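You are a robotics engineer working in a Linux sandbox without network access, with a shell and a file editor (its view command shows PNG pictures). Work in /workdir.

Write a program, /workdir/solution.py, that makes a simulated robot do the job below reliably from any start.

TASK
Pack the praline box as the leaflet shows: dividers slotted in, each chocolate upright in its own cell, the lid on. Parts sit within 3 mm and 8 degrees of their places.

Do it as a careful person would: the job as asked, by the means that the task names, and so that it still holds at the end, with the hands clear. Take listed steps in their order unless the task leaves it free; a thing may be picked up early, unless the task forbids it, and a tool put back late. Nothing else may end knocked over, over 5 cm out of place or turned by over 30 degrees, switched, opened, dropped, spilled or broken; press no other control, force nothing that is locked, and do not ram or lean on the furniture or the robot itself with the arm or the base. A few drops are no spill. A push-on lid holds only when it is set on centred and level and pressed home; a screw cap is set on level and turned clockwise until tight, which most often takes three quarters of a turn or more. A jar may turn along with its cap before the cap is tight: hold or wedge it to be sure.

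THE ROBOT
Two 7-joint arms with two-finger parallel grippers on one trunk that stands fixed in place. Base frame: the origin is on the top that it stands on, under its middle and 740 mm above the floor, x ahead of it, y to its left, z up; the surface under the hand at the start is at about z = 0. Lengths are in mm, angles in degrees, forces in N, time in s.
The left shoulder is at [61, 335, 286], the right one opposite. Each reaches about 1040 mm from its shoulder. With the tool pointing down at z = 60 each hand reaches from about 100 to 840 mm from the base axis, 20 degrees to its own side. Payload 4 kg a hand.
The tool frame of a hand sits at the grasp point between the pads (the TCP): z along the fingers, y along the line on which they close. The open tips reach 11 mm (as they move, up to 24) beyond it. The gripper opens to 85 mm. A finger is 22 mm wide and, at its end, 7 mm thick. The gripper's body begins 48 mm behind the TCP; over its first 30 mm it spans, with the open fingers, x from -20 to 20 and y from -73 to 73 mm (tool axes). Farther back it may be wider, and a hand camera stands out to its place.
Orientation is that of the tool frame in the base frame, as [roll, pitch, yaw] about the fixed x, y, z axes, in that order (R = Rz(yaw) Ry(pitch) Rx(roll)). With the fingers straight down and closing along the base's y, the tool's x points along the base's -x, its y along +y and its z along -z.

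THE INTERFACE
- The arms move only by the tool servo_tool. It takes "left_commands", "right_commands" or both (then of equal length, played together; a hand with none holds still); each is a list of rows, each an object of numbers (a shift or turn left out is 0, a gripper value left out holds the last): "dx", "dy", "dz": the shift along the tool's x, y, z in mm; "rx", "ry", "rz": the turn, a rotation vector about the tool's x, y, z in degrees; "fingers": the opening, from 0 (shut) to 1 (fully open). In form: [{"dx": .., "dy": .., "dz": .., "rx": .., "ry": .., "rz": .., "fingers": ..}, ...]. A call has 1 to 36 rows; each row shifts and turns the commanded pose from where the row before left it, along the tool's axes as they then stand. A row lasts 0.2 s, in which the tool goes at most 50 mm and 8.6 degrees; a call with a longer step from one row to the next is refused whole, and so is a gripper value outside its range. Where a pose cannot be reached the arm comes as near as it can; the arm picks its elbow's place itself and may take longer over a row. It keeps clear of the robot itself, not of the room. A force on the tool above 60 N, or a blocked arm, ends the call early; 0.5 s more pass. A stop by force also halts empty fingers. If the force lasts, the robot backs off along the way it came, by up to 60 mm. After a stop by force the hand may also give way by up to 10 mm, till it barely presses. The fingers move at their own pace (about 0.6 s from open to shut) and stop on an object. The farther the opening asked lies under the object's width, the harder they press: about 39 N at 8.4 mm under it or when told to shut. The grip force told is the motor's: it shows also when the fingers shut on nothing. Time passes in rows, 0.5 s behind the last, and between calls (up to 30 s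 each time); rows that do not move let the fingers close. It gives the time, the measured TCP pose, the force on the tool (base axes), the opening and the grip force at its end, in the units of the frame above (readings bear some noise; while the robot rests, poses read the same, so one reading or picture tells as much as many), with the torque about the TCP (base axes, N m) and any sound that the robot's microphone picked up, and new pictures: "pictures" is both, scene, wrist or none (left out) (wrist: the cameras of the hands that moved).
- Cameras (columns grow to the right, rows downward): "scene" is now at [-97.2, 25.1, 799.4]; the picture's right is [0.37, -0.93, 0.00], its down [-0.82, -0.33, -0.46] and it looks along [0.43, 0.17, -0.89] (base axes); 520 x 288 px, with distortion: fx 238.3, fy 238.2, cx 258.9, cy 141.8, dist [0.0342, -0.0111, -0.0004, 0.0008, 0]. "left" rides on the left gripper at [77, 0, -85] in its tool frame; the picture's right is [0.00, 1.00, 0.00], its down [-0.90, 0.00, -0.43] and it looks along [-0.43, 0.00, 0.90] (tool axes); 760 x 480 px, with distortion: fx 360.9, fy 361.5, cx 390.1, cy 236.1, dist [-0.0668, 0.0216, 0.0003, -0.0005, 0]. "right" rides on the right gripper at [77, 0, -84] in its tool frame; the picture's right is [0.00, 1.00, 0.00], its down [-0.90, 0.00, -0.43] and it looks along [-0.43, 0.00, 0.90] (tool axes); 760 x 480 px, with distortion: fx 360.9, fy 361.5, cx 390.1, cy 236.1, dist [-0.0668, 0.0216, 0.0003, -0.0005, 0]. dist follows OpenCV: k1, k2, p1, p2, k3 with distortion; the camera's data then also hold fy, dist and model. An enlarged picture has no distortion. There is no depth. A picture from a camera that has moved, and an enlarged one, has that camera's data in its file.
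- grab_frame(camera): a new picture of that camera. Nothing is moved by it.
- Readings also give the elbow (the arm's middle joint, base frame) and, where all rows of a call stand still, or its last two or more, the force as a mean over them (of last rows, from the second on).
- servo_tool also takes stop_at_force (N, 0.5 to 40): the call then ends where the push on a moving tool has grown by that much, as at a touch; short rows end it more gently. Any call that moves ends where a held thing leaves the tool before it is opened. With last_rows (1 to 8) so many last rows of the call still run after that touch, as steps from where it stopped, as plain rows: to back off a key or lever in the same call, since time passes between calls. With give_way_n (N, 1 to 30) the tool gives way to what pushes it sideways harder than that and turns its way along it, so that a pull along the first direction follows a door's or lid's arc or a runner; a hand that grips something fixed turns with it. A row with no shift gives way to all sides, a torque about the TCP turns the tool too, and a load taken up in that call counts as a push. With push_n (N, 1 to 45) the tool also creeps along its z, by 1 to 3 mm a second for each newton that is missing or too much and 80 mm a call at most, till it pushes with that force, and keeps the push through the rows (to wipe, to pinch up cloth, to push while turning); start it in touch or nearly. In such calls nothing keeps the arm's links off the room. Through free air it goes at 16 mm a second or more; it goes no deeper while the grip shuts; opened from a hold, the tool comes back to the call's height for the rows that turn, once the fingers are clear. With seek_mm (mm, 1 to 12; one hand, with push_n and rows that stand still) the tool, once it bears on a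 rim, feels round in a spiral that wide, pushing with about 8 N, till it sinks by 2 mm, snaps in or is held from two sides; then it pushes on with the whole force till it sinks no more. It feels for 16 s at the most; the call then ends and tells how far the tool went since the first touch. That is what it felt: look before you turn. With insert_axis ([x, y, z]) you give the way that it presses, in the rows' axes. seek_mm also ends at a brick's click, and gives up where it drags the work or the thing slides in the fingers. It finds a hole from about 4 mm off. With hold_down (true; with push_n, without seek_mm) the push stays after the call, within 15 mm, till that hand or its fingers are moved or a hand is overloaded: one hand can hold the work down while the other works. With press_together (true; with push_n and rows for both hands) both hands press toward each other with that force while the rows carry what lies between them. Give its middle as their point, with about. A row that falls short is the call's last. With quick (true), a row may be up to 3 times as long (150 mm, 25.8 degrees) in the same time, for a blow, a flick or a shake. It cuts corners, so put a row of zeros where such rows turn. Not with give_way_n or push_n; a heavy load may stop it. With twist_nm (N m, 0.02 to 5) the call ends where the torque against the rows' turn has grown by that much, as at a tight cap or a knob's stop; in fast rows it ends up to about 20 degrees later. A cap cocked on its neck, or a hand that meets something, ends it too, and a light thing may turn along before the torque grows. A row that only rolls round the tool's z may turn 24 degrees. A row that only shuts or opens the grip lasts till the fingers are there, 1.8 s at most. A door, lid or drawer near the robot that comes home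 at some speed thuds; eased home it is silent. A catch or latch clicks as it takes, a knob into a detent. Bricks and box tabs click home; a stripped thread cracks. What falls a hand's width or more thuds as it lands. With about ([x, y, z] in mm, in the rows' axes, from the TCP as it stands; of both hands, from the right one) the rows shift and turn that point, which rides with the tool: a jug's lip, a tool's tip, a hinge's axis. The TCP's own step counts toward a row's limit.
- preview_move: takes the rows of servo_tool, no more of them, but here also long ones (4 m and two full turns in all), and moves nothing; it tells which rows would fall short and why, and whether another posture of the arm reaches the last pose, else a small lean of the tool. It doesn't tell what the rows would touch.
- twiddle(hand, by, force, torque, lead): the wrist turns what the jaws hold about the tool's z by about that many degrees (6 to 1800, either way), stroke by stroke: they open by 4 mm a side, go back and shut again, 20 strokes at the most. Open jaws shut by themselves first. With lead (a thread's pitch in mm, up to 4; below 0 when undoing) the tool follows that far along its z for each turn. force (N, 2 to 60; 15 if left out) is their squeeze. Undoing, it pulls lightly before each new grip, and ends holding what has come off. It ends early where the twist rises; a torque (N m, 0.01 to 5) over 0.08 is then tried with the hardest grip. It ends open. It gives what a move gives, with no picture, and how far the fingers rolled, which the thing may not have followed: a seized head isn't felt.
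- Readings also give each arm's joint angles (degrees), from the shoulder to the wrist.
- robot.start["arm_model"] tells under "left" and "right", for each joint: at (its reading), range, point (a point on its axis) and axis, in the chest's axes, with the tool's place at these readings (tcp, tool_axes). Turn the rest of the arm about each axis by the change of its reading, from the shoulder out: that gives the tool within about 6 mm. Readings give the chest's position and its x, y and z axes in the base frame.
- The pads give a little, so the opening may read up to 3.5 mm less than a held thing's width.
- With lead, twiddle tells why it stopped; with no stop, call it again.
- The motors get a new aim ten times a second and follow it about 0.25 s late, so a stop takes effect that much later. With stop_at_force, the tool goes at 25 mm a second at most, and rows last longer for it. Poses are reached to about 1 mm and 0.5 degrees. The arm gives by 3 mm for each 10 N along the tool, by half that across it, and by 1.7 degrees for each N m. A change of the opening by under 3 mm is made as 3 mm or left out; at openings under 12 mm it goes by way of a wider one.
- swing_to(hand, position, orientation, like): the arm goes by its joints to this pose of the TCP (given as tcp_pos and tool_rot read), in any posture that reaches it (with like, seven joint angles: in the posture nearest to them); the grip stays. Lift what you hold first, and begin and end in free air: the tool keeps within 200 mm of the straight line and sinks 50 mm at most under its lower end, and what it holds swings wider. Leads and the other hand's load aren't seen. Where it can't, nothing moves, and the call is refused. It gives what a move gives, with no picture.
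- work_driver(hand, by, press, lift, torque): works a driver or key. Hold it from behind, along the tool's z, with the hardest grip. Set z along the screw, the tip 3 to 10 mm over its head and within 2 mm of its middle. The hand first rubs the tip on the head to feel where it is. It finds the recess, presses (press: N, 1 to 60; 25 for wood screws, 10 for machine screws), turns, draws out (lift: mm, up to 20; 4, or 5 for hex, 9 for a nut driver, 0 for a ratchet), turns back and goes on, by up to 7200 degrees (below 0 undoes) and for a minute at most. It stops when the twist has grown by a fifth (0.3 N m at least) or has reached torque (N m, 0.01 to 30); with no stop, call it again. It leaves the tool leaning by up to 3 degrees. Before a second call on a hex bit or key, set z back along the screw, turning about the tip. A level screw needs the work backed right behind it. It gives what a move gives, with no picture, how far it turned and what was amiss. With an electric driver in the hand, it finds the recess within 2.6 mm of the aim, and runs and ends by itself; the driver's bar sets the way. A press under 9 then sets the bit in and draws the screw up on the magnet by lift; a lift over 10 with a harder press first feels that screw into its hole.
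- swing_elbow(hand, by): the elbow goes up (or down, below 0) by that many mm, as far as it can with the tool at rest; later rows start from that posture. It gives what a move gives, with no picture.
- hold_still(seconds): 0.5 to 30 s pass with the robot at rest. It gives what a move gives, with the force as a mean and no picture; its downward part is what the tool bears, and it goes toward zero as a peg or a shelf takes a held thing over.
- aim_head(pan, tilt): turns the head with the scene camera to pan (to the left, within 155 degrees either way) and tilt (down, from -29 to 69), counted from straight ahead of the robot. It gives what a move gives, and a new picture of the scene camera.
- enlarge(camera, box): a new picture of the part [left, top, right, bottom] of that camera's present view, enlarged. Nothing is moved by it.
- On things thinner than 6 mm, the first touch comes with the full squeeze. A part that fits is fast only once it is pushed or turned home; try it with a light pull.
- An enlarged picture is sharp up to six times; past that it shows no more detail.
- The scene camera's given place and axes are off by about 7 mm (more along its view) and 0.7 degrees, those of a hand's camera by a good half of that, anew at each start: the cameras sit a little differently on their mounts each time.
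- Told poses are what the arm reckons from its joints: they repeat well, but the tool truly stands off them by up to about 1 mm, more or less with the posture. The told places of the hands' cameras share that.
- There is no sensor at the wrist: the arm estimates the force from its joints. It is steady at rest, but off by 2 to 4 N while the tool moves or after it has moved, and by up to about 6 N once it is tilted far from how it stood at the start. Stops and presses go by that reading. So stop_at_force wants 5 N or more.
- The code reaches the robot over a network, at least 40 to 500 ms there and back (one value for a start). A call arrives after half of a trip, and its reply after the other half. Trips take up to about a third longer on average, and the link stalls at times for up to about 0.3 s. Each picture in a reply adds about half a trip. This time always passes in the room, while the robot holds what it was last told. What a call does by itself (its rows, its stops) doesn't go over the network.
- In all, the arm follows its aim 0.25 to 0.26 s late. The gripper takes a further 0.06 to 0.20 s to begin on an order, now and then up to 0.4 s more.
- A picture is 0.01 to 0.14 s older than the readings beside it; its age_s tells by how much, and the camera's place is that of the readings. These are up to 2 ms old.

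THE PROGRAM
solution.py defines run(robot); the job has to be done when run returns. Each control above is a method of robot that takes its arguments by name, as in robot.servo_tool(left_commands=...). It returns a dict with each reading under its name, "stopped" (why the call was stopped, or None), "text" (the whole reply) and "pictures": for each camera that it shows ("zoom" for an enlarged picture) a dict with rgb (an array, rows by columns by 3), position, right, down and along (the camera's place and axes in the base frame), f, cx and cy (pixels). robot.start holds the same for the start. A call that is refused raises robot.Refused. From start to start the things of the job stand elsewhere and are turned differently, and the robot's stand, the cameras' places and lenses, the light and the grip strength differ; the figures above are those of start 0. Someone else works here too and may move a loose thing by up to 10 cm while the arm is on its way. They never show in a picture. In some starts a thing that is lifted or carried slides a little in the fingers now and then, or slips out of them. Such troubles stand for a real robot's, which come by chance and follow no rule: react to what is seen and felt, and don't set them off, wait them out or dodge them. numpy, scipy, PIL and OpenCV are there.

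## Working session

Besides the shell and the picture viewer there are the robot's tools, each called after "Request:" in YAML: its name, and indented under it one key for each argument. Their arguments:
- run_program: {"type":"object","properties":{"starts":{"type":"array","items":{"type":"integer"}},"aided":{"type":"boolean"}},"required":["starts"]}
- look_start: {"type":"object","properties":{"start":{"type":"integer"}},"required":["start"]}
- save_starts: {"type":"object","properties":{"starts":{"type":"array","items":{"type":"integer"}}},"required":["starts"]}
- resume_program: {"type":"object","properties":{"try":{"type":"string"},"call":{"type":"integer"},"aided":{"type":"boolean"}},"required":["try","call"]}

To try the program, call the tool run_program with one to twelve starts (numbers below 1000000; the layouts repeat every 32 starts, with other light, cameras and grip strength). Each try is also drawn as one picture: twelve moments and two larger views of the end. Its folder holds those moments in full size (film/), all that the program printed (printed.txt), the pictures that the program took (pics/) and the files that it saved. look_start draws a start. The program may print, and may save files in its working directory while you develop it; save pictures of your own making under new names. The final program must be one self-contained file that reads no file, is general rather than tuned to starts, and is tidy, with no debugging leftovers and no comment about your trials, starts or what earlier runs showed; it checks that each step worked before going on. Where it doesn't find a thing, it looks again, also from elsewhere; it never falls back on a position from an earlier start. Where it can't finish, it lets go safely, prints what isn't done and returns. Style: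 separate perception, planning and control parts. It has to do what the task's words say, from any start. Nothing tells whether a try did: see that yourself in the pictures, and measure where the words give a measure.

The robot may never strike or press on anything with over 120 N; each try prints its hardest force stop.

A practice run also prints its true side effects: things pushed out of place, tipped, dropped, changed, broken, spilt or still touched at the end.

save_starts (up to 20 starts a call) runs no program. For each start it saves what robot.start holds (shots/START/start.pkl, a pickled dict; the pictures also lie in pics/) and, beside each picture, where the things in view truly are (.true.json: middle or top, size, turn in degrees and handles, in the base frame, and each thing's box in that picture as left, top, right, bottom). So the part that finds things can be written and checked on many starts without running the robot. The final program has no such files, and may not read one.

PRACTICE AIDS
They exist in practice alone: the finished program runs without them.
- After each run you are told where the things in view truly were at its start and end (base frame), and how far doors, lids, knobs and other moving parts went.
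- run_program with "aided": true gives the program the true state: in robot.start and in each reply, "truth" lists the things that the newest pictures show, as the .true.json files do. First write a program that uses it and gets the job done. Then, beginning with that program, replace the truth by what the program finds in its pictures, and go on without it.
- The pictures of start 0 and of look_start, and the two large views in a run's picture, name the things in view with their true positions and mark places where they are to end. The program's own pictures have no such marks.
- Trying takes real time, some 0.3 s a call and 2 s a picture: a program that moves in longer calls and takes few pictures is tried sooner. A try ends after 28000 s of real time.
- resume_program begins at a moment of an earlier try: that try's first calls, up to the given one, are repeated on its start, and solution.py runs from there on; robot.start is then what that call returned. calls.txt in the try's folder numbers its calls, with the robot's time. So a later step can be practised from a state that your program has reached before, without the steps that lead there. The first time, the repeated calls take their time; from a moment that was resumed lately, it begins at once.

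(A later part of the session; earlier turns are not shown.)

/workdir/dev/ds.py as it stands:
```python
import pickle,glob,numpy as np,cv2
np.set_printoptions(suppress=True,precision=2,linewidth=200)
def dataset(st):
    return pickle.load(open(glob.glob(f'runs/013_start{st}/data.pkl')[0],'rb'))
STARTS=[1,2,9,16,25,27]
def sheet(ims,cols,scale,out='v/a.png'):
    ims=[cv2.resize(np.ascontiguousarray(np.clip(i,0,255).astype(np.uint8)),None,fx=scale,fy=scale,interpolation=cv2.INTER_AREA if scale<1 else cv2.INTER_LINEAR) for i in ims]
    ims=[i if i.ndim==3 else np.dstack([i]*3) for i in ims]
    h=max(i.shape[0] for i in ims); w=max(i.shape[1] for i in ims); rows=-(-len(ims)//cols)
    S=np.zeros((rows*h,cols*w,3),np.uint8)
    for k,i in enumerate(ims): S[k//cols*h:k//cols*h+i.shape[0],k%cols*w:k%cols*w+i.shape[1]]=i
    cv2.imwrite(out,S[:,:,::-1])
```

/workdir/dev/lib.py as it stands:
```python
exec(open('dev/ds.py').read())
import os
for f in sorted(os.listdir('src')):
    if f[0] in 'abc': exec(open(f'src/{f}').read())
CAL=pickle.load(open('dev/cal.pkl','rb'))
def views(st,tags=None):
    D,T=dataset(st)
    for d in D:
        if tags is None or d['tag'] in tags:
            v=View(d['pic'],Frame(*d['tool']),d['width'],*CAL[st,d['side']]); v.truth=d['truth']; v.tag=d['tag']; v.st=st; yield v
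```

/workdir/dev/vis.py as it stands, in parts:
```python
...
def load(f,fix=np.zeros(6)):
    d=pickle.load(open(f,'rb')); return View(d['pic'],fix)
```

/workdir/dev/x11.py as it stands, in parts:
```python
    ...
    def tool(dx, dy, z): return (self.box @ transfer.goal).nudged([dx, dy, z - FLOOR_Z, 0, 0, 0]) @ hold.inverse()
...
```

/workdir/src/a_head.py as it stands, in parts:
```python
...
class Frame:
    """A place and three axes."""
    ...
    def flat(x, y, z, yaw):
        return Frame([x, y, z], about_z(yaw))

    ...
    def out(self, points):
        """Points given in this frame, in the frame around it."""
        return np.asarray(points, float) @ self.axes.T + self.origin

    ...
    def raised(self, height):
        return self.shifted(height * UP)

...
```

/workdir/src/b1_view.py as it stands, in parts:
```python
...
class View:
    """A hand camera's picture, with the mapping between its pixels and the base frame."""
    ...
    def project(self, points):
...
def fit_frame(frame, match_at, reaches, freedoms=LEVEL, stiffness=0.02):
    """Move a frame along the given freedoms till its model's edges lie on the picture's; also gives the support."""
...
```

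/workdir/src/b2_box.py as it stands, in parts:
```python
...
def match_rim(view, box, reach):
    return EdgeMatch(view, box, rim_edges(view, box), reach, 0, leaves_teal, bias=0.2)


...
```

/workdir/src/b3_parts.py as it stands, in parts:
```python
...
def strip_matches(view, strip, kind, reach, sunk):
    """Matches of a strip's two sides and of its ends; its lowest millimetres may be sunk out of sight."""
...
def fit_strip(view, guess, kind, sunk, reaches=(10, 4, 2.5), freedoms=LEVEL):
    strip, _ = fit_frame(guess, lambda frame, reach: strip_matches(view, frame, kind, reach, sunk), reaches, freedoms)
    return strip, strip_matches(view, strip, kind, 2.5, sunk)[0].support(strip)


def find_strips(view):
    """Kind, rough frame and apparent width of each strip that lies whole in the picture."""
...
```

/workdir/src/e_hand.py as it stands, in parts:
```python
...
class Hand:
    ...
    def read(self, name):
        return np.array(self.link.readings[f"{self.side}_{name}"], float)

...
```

```bash
cd /workdir; for s in 18 7 1; do echo == $s; cut -c1-230 runs/014_start$s/log.txt; done
```

```text
== 18
[10 30] lag right [1.91 0.23] []
[21 47] [('hazelnut', array([ 408., -214.])), ('white', array([ 243., -255.])), ('cherry', array([ 262., -178.])), ('cherry', array([ 330., -195.])), ('white', array([ 311., -272.])), ('pistachio', array([ 291., -353.])), ('foil',
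[21 47] plan long right 0.16 [ 0.    0.   10.26] 0.0 5.0 90.0
[24 62] lag right [3.01 0.29] []
[27 65] lag right [2.5  0.44] []
[30 69] lag right [1.73 0.39] []
[35 73] lag right [1.62 0.39] []
[40 78] calib right 6 [ 3.51  1.23 -4.33 -0.31 -0.77  0.28] [326.    34.71   0.  ] [ 0.    0.   -0.04] 0.87
[43 84] strip [205.15 350.08  13.  ] [ 0.    0.   89.09] 0.42 TRUE [202.0, 350.0, 22.0] -90.0 tilt 0
[43 84] plan long right 0.04 [ 0.    0.   10.26] 0.0 5.0 90.0
[45 86] strip [206.13 350.38  13.  ] [ 0.    0.   90.37] 0.59 TRUE [202.0, 350.0, 22.0] -90.0 tilt 0
[47 88] grip 2.3 17.1 [-2.26  3.14 32.6 ] [-179.8    -4.9     0.03] [-2.2  3.2 -0.7]
[48 89] lift F [ 0.8  0.3 -1.5]
[50 92] held [0.24 1.8  0.  ] [ 0.    0.   -0.05] 0.38 z [  2.98   3.26 -36.47] [ 0.    0.   -0.03] 2.3 TRUE [336.0, 23.0, 71.0] -90.0 tilt 1
[52 94] held [-0.01  0.91 -0.  ] [ 0.    0.   -0.08] 0.43 z [  2.55   1.5  -36.17] [0.   0.   0.07] 2.3 TRUE [347.0, 35.0, 63.0] -90.0 tilt 0
[52 94] above along -0.24 lat 0.18 -0.83 z 53.9 pitch -0.10
[54 98] down False along -0.55 lat -0.21 -0.84 z 22.1 pitch 0.00 F [-0.1  1.3  2. ] refit [ 2.09  1.62 -0.  ] [ 0.    0.   -2.22] 0.33 TRUE [348.0, 35.0, 31.0] -90.0 tilt 0
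[57 101] end TRUE [348.0, 35.0, 31.0] -90.0 tilt 0 TRUE [325.0, 35.0, 34.0] -90.0 tilt 0
[57 101] plan long right 0.04 [ 0.    0.   10.26] 0.0 5.0 90.0
[58 105] lag right [1.67 0.23] []
[60 106] strip [236.83 351.11  13.  ] [ 0.    0.   90.16] 0.56 TRUE [237.0, 351.0, 22.0] -90.0 tilt 5
[61 107] lag right [1.61 0.37] []
[63 110] grip 2.3 17.7 [-3.31  0.34 32.4 ] [-179.9    -4.9     0.34] [ 0.6  0.3 -1. ]
[64 111] lift F [ 1.   1.6 -1.9]
[66 114] held [-0.42 -0.39 -0.  ] [ 0.    0.   -0.09] 0.44 z [  2.15   0.5  -32.67] [0.   0.   0.25] 2.3 TRUE [314.0, 22.0, 71.0] -89.0 tilt 0
[68 115] held [75.9   0.49  0.  ] [0.   0.   0.31] 0.38 z [  2.92   0.58 -32.2 ] [0.   0.   0.41] 2.3 TRUE [303.0, 35.0, 63.0] -89.0 tilt 0
[68 115] above along -0.38 lat 0.27 0.00 z 54.2 pitch -0.20
[70 120] down False along -0.00 lat 0.08 0.21 z 21.9 pitch 0.00 F [0.2 0.5 3.3] refit [ 1.45 -0.88  0.  ] [0.   0.   0.76] 0.35 TRUE [304.0, 35.0, 31.0] -90.0 tilt 0
[73 122] end TRUE [304.0, 35.0, 31.0] -90.0 tilt 0 TRUE [326.0, 35.0, 34.0] -90.0 tilt 0
[73 122] plan short right 0.1 [ 0.    0.   11.21] 0.0 10.0 0.0
[75 125] strip [269.83 351.16  13.  ] [ 0.    0.   90.29] 0.76 TRUE [269.0, 351.0, 22.0] -90.0 tilt 0
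[77 128] grip 2.3 18.0 [-4.06  0.45 33.2 ] [179.7   -9.8    0.31] [ 0.6  1.8 -2.6]
[78 129] lift F [ 1.3  0.9 -2.4]
[80 132] held [ 0.99 -0.09 -0.  ] [-0.    0.   -0.01] 0.71 z [  3.18   0.48 -21.65] [0.   0.   0.08] 2.3 TRUE [314.0, 50.0, 70.0] -180.0 tilt 1
[82 134] held [-0.47  0.84  0.  ] [ 0.    0.   -0.47] 0.88 z [  1.45   0.97 -19.04] [ 0.    0.   -0.02] 2.3 TRUE [326.0, 59.0, 62.0] -180.0 tilt 0
[82 134] above along 0.37 lat -0.31 -0.88 z 52.9 pitch -0.10
[84 138] down True along -0.27 lat 0.20 0.14 z 22.0 pitch -0.00 F [ 1.3  1.7 -1.8] refit [1.89 0.24 0.  ] [ 0.    0.   -0.19] 0.58 TRUE [325.0, 59.0, 31.0] -180.0 tilt 0
[87 140] end TRUE [325.0, 59.0, 31.0] -180.0 tilt 1 TRUE [325.0, 35.0, 34.0] -90.0 tilt 0
[87 140] plan short right 0.1 [ 0.    0.   11.21] 0.0 10.0 0.0
[89 144] strip [302.73 351.56  13.  ] [ 0.    0.   90.32] 0.57 TRUE [302.0, 351.0, 22.0] -90.0 tilt 0
[91 147] grip 2.3 18.0 [-4.35  0.96 34.  ] [179.7  -10.     0.18] [ 0.1  2.6 -2.6]
[92 148] lift F [ 1.   1.8 -2.2]
[94 151] held [0.78 0.34 0.  ] [ 0.    0.   -0.13] 0.76 z [  2.35   0.68 -14.91] [ 0.    0.   -0.06] 2.3 TRUE [314.0, 20.0, 71.0] 180.0 tilt 1
[96 152] held [ 1.42 -0.16  0.  ] [ 0.   0.  -0.1] 0.74 z [  3.05   0.09 -13.69] [0.   0.   0.02] 2.3 TRUE [322.0, 11.0, 63.0] -180.0 tilt 1
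[96 152] above along -0.71 lat -0.43 0.23 z 53.5 pitch -0.00
[98 155] down True along -3.32 lat -0.25 0.01 z 35.7 pitch -0.20 F [ 2.3  0.2 -0.2] refit [ 1.61 -0.26  0.  ] [ 0.    0.   -0.12] 0.37 TRUE [321.0, 11.0, 46.0] -180.0 tilt 12
[101 158] down True along 0.32 lat -0.07 0.39 z 34.8 pitch 0.10 F [ 1.8  0.7 -0.5] refit [-0.25  0.08  0.  ] [ 0.    0.   -0.48] 0.43 TRUE [325.0, 11.0, 45.0] -180.0 tilt 11
[104 161] down True along 0.57 lat -0.09 0.45 z 34.6 pitch 0.30 F [ 1.3  0.6 -1.1] refit [-0.44 -0.38  0.  ] [0.   0.   0.33] 0.64 TRUE [325.0, 11.0, 45.0] -180.0 tilt 11
[107 163] down True along 0.67 lat -0.29 0.02 z 34.9 pitch -0.10 F [ 1.  -0.1 -0.7] refit [-0.56  0.05  0.  ] [ 0.    0.   -0.03] 0.49 TRUE [324.0, 11.0, 45.0] 180.0 tilt 12
[110 166] down True along 0.10 lat -0.36 -0.08 z 34.9 pitch -0.10 F [ 1.9  0.6 -0.3] refit [-0.08  0.27  0.  ] [ 0.    0.   -0.63] 0.56 TRUE [324.0, 11.0, 45.0] 180.0 tilt 12
[113 168] down True along 0.49 lat -0.54 -0.34 z 35.0 pitch -0.10 F [ 0.8  0.8 -1.1] refit [-0.48  0.13  0.  ] [0.   0.   0.01] 0.51 TRUE [324.0, 10.0, 45.0] 180.0 tilt 12
[116 170] down True along 0.94 lat -0.38 -0.28 z 34.7 pitch 0.10 F [ 0.7  0.6 -1.5] refit [-0.8   0.11  0.  ] [ 0.    0.   -0.32] 0.73 TRUE [324.0, 10.0, 45.0] 180.0 tilt 11
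[119 173] down True along 0.69 lat -0.37 0.12 z 34.5 pitch 0.30 F [ 0.2  0.5 -1.5] refit [-0.48 -0.08  0.  ] [0.   0.   0.19] 0.64 TRUE [324.0, 11.0, 45.0] 180.0 tilt 11
[123 176] end TRUE [324.0, 11.0, 43.0] 180.0 tilt 8 TRUE [324.0, 35.0, 34.0] -90.0 tilt 0
== 7
[5 22] lag right [2.42 0.3 ] []
[27 60] lag left [1.65 0.14] []
[54 99] lag left [2.16 0.57] []
[57 107] lag right [1.75 0.45] []
[62 112] [('hazelnut', array([ 384., -268.])), ('cherry', array([ 234., -276.])), ('white', array([ 235., -354.])), ('pistachio', array([ 239., -437.])), ('white', array([ 309., -358.])), ('pistachio', array([ 310., -432.])), ('ha
[62 112] plan long right 0.02 [0.  0.  9.3] 180.0 0.0 90.0
[65 118] lag right [1.55 0.31] []
[71 124] lag right [1.59 0.41] []
[78 132] calib right 6 [ 1.79  1.55  2.2  -0.18  0.41  0.7 ] [324.6  -13.99   0.  ] [0.   0.   0.03] 0.77
[80 137] strip [201.05 332.7   13.  ] [  0.   0. -85.] 0.38 TRUE [202.0, 322.0, 22.0] -85.0 tilt 0
[80 137] plan long right 0.03 [0.  0.  9.3] 180.0 0.0 90.0
[82 139] strip [201.91 323.88  13.  ] [  0.     0.   -84.97] 0.52 TRUE [202.0, 322.0, 22.0] -85.0 tilt 0
[84 141] grip 2.3 36.3 [-0.28 -0.58 32.  ] [179.8    0.   179.97] [ 1.2 -0.7 -0.6]
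[85 142] lift F [ 1.1 -0.7 -0.5]
[87 148] held [-59.13   0.07   0.  ] [0.   0.   0.11] 0.46 z [ -1.13  -0.34 -18.8 ] [0.   0.   0.02] 2.3 TRUE [337.0, 0.0, 71.0] 90.0 tilt 0
[89 150] held [-62.38  -1.49   0.  ] [0.   0.   1.21] 0.28 z [ -2.08  -0.46 -21.91] [ 0.    0.   -0.25] 2.3 TRUE [347.0, 47.0, 63.0] 90.0 tilt 0
[89 150] above along 0.21 lat 0.11 -0.02 z 53.2 pitch 0.10
[91 152] down True along -2.88 lat 0.03 -0.14 z 49.6 pitch 0.20 F [ 0.  -0.1  1.1] refit [-59.06  -0.41   0.  ] [0.   0.   0.13] 0.25 TRUE [347.0, 47.0, 59.0] 90.0 tilt 0
[94 155] down True along 2.86 lat -0.47 -0.29 z 49.5 pitch 0.20 F [ 0.  -0.9  0.8] refit [-66.18   0.62  -0.  ] [ 0.    0.   -0.38] 0.18 TRUE [348.0, 44.0, 59.0] 90.0 tilt 0
[97 157] down True along -0.35 lat -0.15 0.05 z 49.8 pitch 0.20 F [-1.   0.7 -0.2] refit [-63.91  -0.17  -0.  ] [0.   0.   0.27] 0.2 TRUE [347.0, 48.0, 59.0] 90.0 tilt 0
[100 160] down True along -0.58 lat 0.27 0.37 z 49.9 pitch 0.10 F [-0.9  1.1 -0.7] refit [-59.22  -0.54   0.  ] [0.   0.   0.18] 0.22 TRUE [347.0, 48.0, 59.0] 90.0 tilt 0
[103 163] down True along -2.53 lat -0.85 -0.93 z 49.7 pitch 0.10 F [-0.2 -0.7 -0.1] refit [-58.53  -0.51   0.  ] [0.  0.  0.2] 0.28 TRUE [348.0, 47.0, 59.0] 90.0 tilt 0
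[106 165] down True along 2.58 lat -0.16 0.04 z 49.9 pitch 0.10 F [1.2 1.3 0.8] refit [-58.76  -0.38   0.  ] [0.   0.   0.15] 0.25 TRUE [348.0, 45.0, 59.0] 90.0 tilt 0
[109 168] down True along 0.13 lat -0.51 -0.13 z 49.8 pitch 0.10 F [ 2.   1.  -0.3] refit [-56.07  -0.83  -0.  ] [0.  0.  0.3] 0.3 TRUE [348.0, 47.0, 59.0] 90.0 tilt 0
[112 170] down True along 0.04 lat -0.36 -0.07 z 50.0 pitch 0.10 F [ 0.7 -0.4 -0.9] refit [-56.76  -0.75   0.  ] [0.   0.   0.32] 0.32 TRUE [348.0, 47.0, 59.0] 90.0 tilt 0
[116 174] end TRUE [347.0, 45.0, 54.0] 90.0 tilt 19 TRUE [325.0, -14.0, 34.0] -90.0 tilt 0
[116 174] plan long right 0.65 [30.    0.   13.06] 0.0 -20.0 90.0
[118 179] lag right [1.52 0.29] []
[120 180] strip [168.32 319.63  13.  ] [  0.     0.   -85.34] 0.34 TRUE [169.0, 319.0, 22.0] -85.0 tilt 0
[121 185] lag right [1.83 0.28] []
[124 189] lag right [2.44 0.31] []
[127 195] lag right [2.39 0.36] []
[138 215] plan long right 0.77 [15.    0.   13.06] 0.0 -20.0 90.0
[142 231] strip [169.35 304.53  13.  ] [  0.     0.   -84.88] 0.37 TRUE [169.0, 319.0, 22.0] -85.0 tilt 0
[142 231] plan long right 0.65 [30.    0.   13.06] 0.0 -20.0 90.0
[144 232] strip [168.63 319.43  13.  ] [  0.     0.   -85.62] 0.36 TRUE [169.0, 319.0, 22.0] -85.0 tilt 0
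[144 232] plan long right 0.65 [30.    0.   13.06] 0.0 -20.0 90.0
[146 234] strip [168.29 319.42  13.  ] [  0.     0.   -85.33] 0.37 TRUE [169.0, 319.0, 22.0] -85.0 tilt 0
[148 236] grip 2.3 36.6 [38.13 -0.29 34.9 ] [-179.8    19.9     0.33] [1.9 0.9 0.6]
[149 237] lift F [-0.3  0.9 -1.2]
[150 240] SHORT right [270.62 119.22] stopped in row 9 (right hand): the held thing left the tool; the commanded pose is now the measured one [ 60.9  43.4 -17.4  88.9 -10.9  44.9 -94.6] [60.48 41.99  0.   90.1  10.56 65.78 24.11]
[154 249] held [-3.26 -1.06  0.  ] [0.   0.   0.15] 0.05 z [ 0.68 -1.62 23.26] [0.   0.   0.43] 0.0 TRUE [347.0, 45.0, 54.0] 90.0 tilt 19
[156 251] held [ 0.28 -0.14  0.  ] [-0.    0.    0.04] 0.05 z [ 0.9  -0.25 15.63] [0.   0.   0.91] 0.0 TRUE [347.0, 45.0, 54.0] 90.0 tilt 19
[156 251] above along 0.19 lat 0.78 0.67 z 53.6 pitch 0.20
[158 255] down False along 0.54 lat 1.04 1.23 z 19.4 pitch 0.20 F [ 0.2 -0.4 -0.2] refit [0.05 1.11 0.  ] [0.   0.   0.88] 0.05 TRUE [347.0, 45.0, 54.0] 90.0 tilt 19
[161 257] end TRUE [347.0, 45.0, 54.0] 90.0 tilt 19 TRUE [325.0, -14.0, 34.0] -90.0 tilt 0
[161 257] plan short right 0.02 [0.  0.  9.3] 180.0 0.0 0.0
[163 261] strip [234.04 319.28  13.  ] [  0.     0.   -85.11] 0.54 TRUE [234.0, 325.0, 22.0] -85.0 tilt 0
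[165 264] grip 2.3 35.9 [-0.5   0.31 32.4 ] [ 179.8    -0.2  -179.99] [ 2.3  0.2 -1.3]
[166 265] lift F [ 0.1  0.3 -0.7]
[168 268] held [-139.88    1.44    0.  ] [ 0.    0.   -0.31] 0.0 z [ -1.01   1.27 -17.81] [0.   0.   0.02] 2.3 TRUE [331.0, 1.0, 70.0] 0.0 tilt 1
[169 272] lag right [1.8  0.43] []
== 1
[8 25] lag right [1.5  0.38] []
[11 32] lag right [2.51 0.25] []
[15 39] lag right [1.67 0.31] []
[19 50] lag left [2.54 0.2 ] []
[28 67] lag left [1.63 0.23] []
[38 84] [('white', array([ 175., -113.])), ('pistachio', array([ 188., -186.])), ('white', array([238., -93.])), ('pistachio', array([ 256., -170.])), ('foil', array([ 335., -152.])), ('white', array([541., 447.])), ('white', arra
[38 84] plan long left 0.18 [ 0.    0.   11.21] 0.0 -10.0 90.0
[52 112] calib left 6 [-1.62 -6.91  1.42 -0.99  1.59 -1.54] [285.34 234.62   0.  ] [  0.    0.  -87.7] 0.11
[56 126] lag left [1.65 0.57] []
[67 142] calib left 6 [ 0.5  -2.44  1.91  0.23  0.39  0.96] [264.35 234.78   0.  ] [  0.     0.   -90.36] 0.0
[82 173] calib left 6 [ -2.62 -25.42   0.01  -6.05   2.26  -2.78] [267.03 235.04   0.  ] [  0.     0.   -86.11] 0.31
```

```bash
cd /workdir; cat >> dev/lib.py <<'E'
exec(open('src/d_plan.py').read())
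def run_views(run):
    d=glob.glob(f'runs/{run}*')[0] if not os.path.isdir(f'runs/{run}') else f'runs/{run}'
    M=pickle.load(open(d+'/meta.pkl','rb')); F=[f for f in sorted(glob.glob(d+'/pics/*.png'),key=lambda f:int(os.path.basename(f).split('_')[0])) if int(os.path.basename(f).split('_')[0])>0]
    F=F[len(F)-len(M):]
    class L(dict):
        def __missing__(s,c):
            m,f=s.idx[c]; v=View({**m['pic'],'rgb':cv2.imread(f)[:,:,::-1]},Frame(*m['tool']),m['width'],m['mount'],m['gains']); v.truth=m['truth']; v.tag=m['tag']; v.meta=m; s[c]=v; return v
    l=L(); l.idx={m['call']:(m,f) for m,f in zip(M,F)}; return l
def true_frame(v,name,near=None,dz=0):
    c=[t for t in v.truth if name in t['name']]; near=v.tool.tips if near is None else near
    t=min(c,key=lambda t:np.linalg.norm(t['centre']-near)); return Frame.flat(*t['centre'],t['yaw']).raised(dz)
def draw(v,frame,matches,im=None):
    im=v.rgb.clip(0,255).astype(np.uint8).copy() if im is None else im
    for m in matches:
        for q,p,ok in zip(v.project(frame.out(m.points)),m.pixels,m.found):
            if np.abs(q).max()>2000: continue
            cv2.circle(im,tuple(int(round(a)) for a in q),0,(0,80,255),-1)
            if ok: cv2.circle(im,tuple(int(round(a)) for a in p),0,(255,0,0),-1)
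    return im
E
python3 - <<'E'
exec(open('dev/lib.py').read())
ims=[]
for run,c,k,sunk in [('014_start18',43,'long',7),('014_start18',50,'long',0),('014_start18',52,'long',0),('014_start18',54,'long',0),('014_start18',80,'short',0),('014_start7',87,'long',0),('014_start7',168,'short',0),('014_start7',120,'long',7)]:
    v=run_views(run)[c]; f=true_frame(v,k,dz=-9); g,s=fit_strip(v,f,k,sunk,(6,3),(1,5))
    im=draw(v,g,strip_matches(v,g,k,3,sunk)); x=int(v.project(g.raised(18).origin)[0]); ims.append(im[:,x-45:x+45])
sheet(ims,8,2)
E
```

```text
(no output)
```

View /workdir/v/a.png

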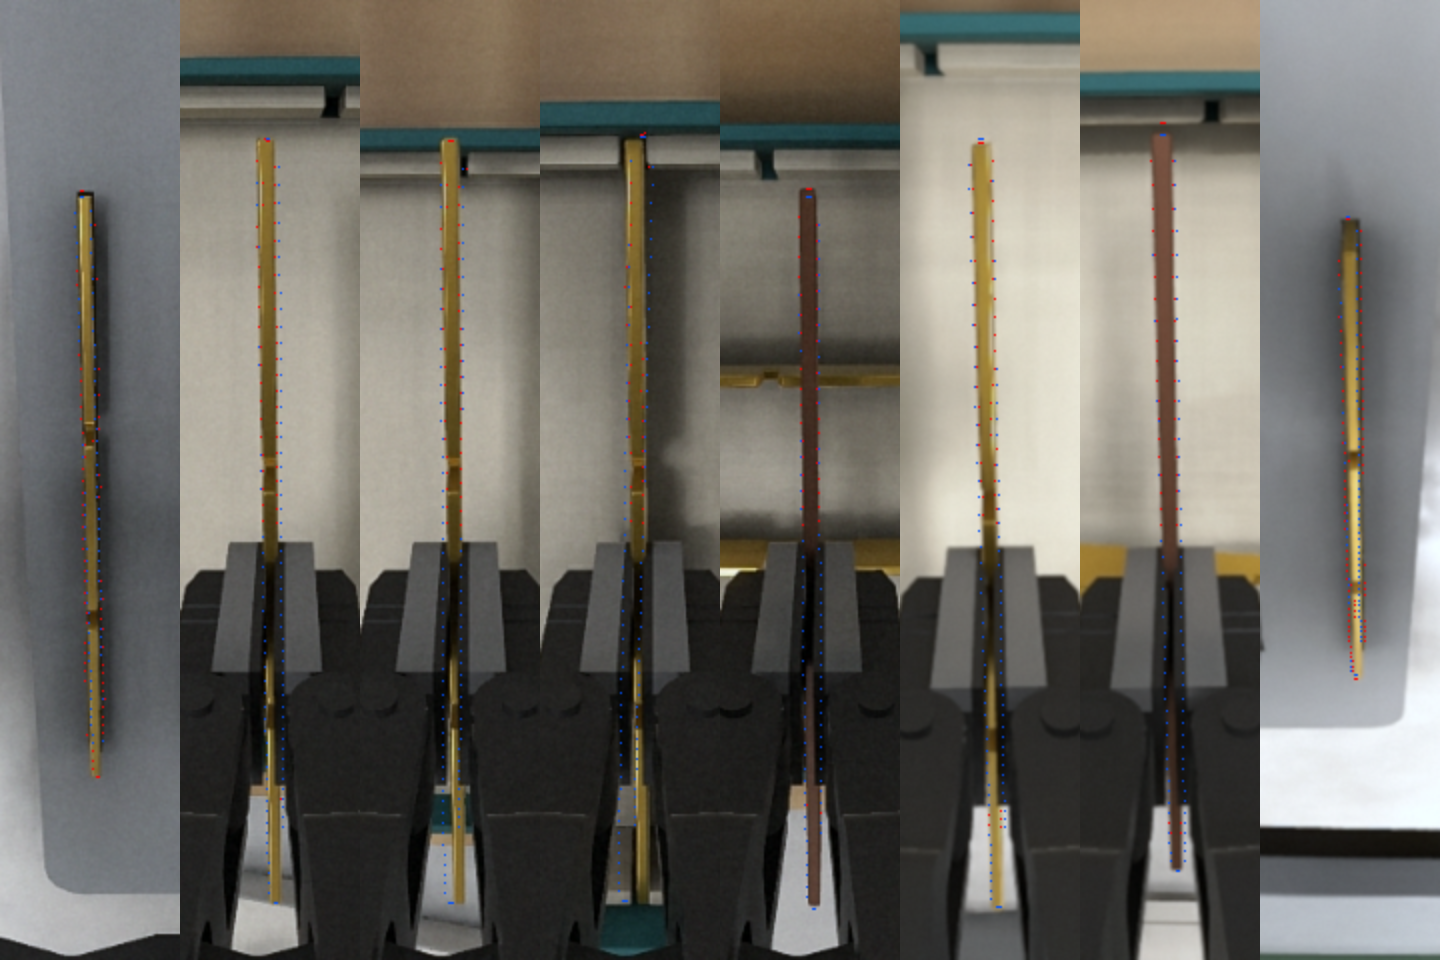

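```bash
cd /workdir; python3 - <<'E'
exec(open('dev/lib.py').read())
ims=[]
L=run_views('014_start7')
for c in (91,94):
    v=L[c]; f=Frame.flat(324.6,-14,0,0); g,s=fit_frame(f,lambda fr,r:[match_rim(v,fr,r)],(14,6,2.5)); print(g.origin,s)
    ims.append(draw(v,g,[match_rim(v,g,6)]))
S=[c for c in L.idx if L.idx[c][0]['tag']=='search'][:8]
for c in S:
    print(c,[(k,f.origin[:2].round().tolist()) for k,f,w in find_strips(L[c])])
for c in (S[1],S[5]): ims.append(L[c].rgb)
sheet(ims,2,1)
E
```

```text
[324.67 -16.91   0.  ] 1.0
[324.84 -13.73   0.  ] 0.8571428571428571
7 []
10 []
12 [('long', [287.0, -142.0])]
15 []
18 [('short', [267.0, 322.0])]
21 [('long', [166.0, 314.0]), ('long', [199.0, 318.0]), ('short', [232.0, 320.0]), ('short', [264.0, 323.0])]
23 [('long', [167.0, 318.0]), ('long', [200.0, 321.0]), ('short', [234.0, 324.0]), ('short', [266.0, 327.0])]
26 [('long', [305.0, 124.0]), ('short', [268.0, 326.0])]
```

View /workdir/v/a.png

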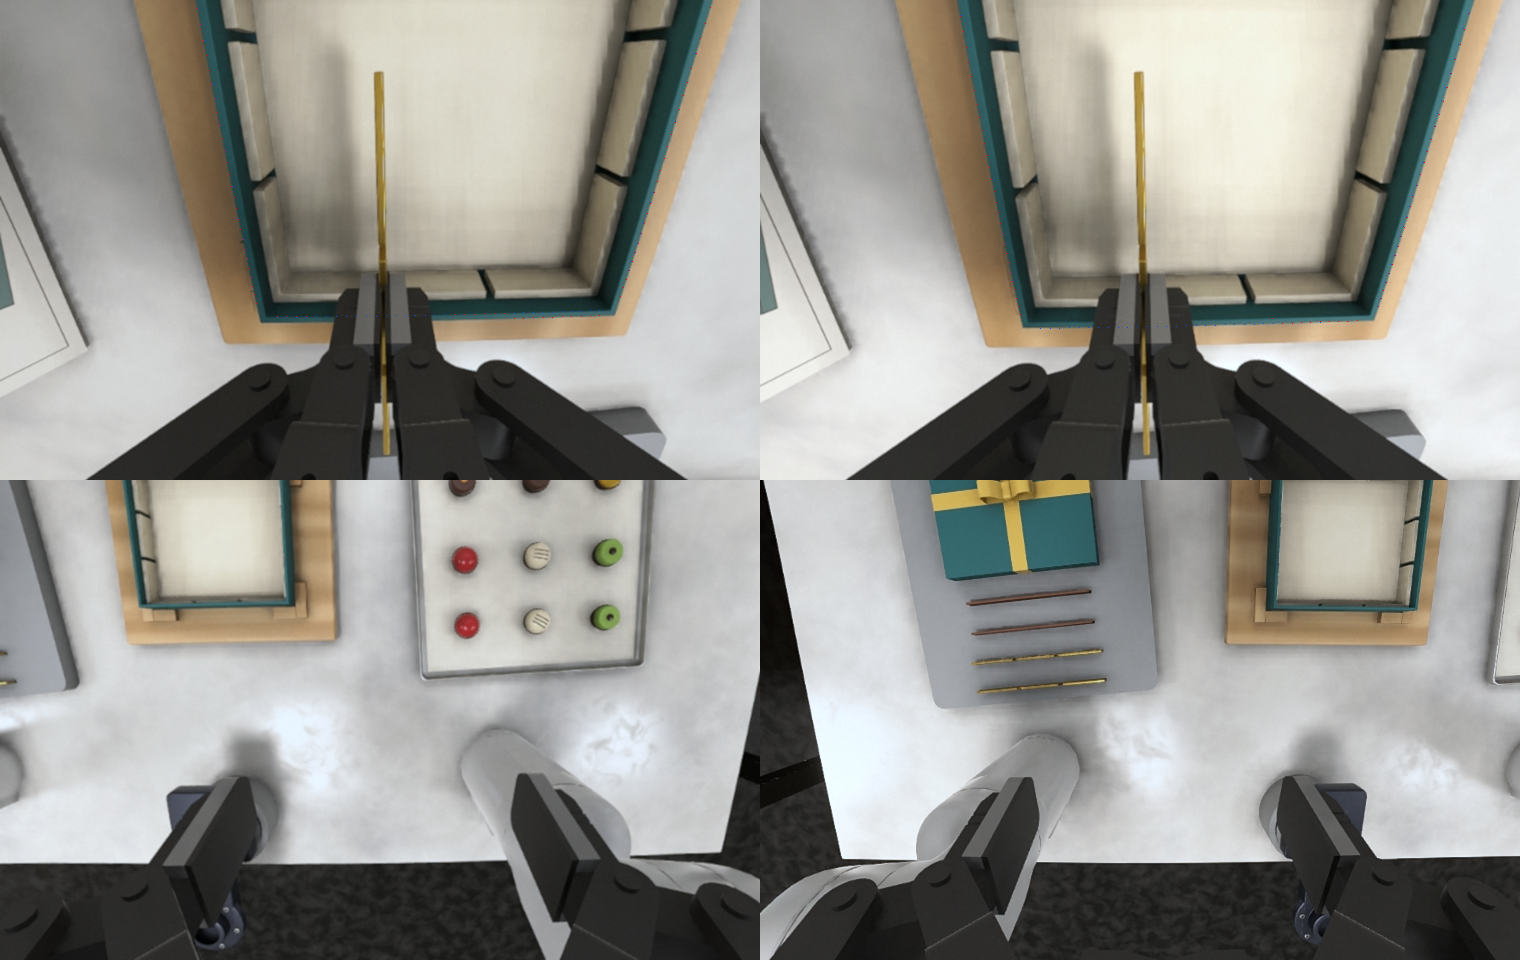

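```bash
cd /workdir; ls; wc -l src/* dev/*.py; cat build.py
```

```text
build.py
dev
mont.py
pics
runs
shots
solution.py
src
start0
tab.py
v
  121 src/a_head.py
  158 src/b1_view.py
   49 src/b2_box.py
  200 src/b3_parts.py
   44 src/b4_sight.py
   97 src/c_arm.py
  102 src/d_plan.py
  125 src/e_hand.py
  116 src/f_pack.py
   95 dev/base.py
   43 dev/dbg.py
   12 dev/ds.py
   34 dev/e1.py
   14 dev/e2.py
   16 dev/e3.py
   26 dev/e4.py
   31 dev/e5.py
   18 dev/e6.py
   53 dev/e7.py
   29 dev/e8.py
   24 dev/leafs.py
   30 dev/lib.py
   10 dev/t1.py
   29 dev/t10.py
   15 dev/t11.py
   11 dev/t12.py
   48 dev/t2.py
   18 dev/t3.py
    8 dev/t4.py
   13 dev/t5.py
   11 dev/t6.py
   17 dev/t7.py
   28 dev/t8.py
   19 dev/t9.py
   25 dev/vis.py
   42 dev/x10.py
   59 dev/x11.py
   27 dev/x9.py
 1817 total
import os,sys
final='final' in sys.argv[1:]
extra=[a for a in sys.argv[1:] if a!='final']
parts=[open('src/'+f).read() for f in sorted(os.listdir('src')) if f.endswith('.py')]
if not final: parts.insert(1,open('dev/dbg.py').read())
s='\n\n\n'.join(p.strip('\n') for p in parts+[open(e).read() for e in extra])+'\n'
if final: s=''.join(l for l in s.splitlines(True) if not l.rstrip().endswith('# DBG'))
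compile(s,'solution.py','exec'); open('solution.py','w').write(s); print(len(s.splitlines()),'lines')
```

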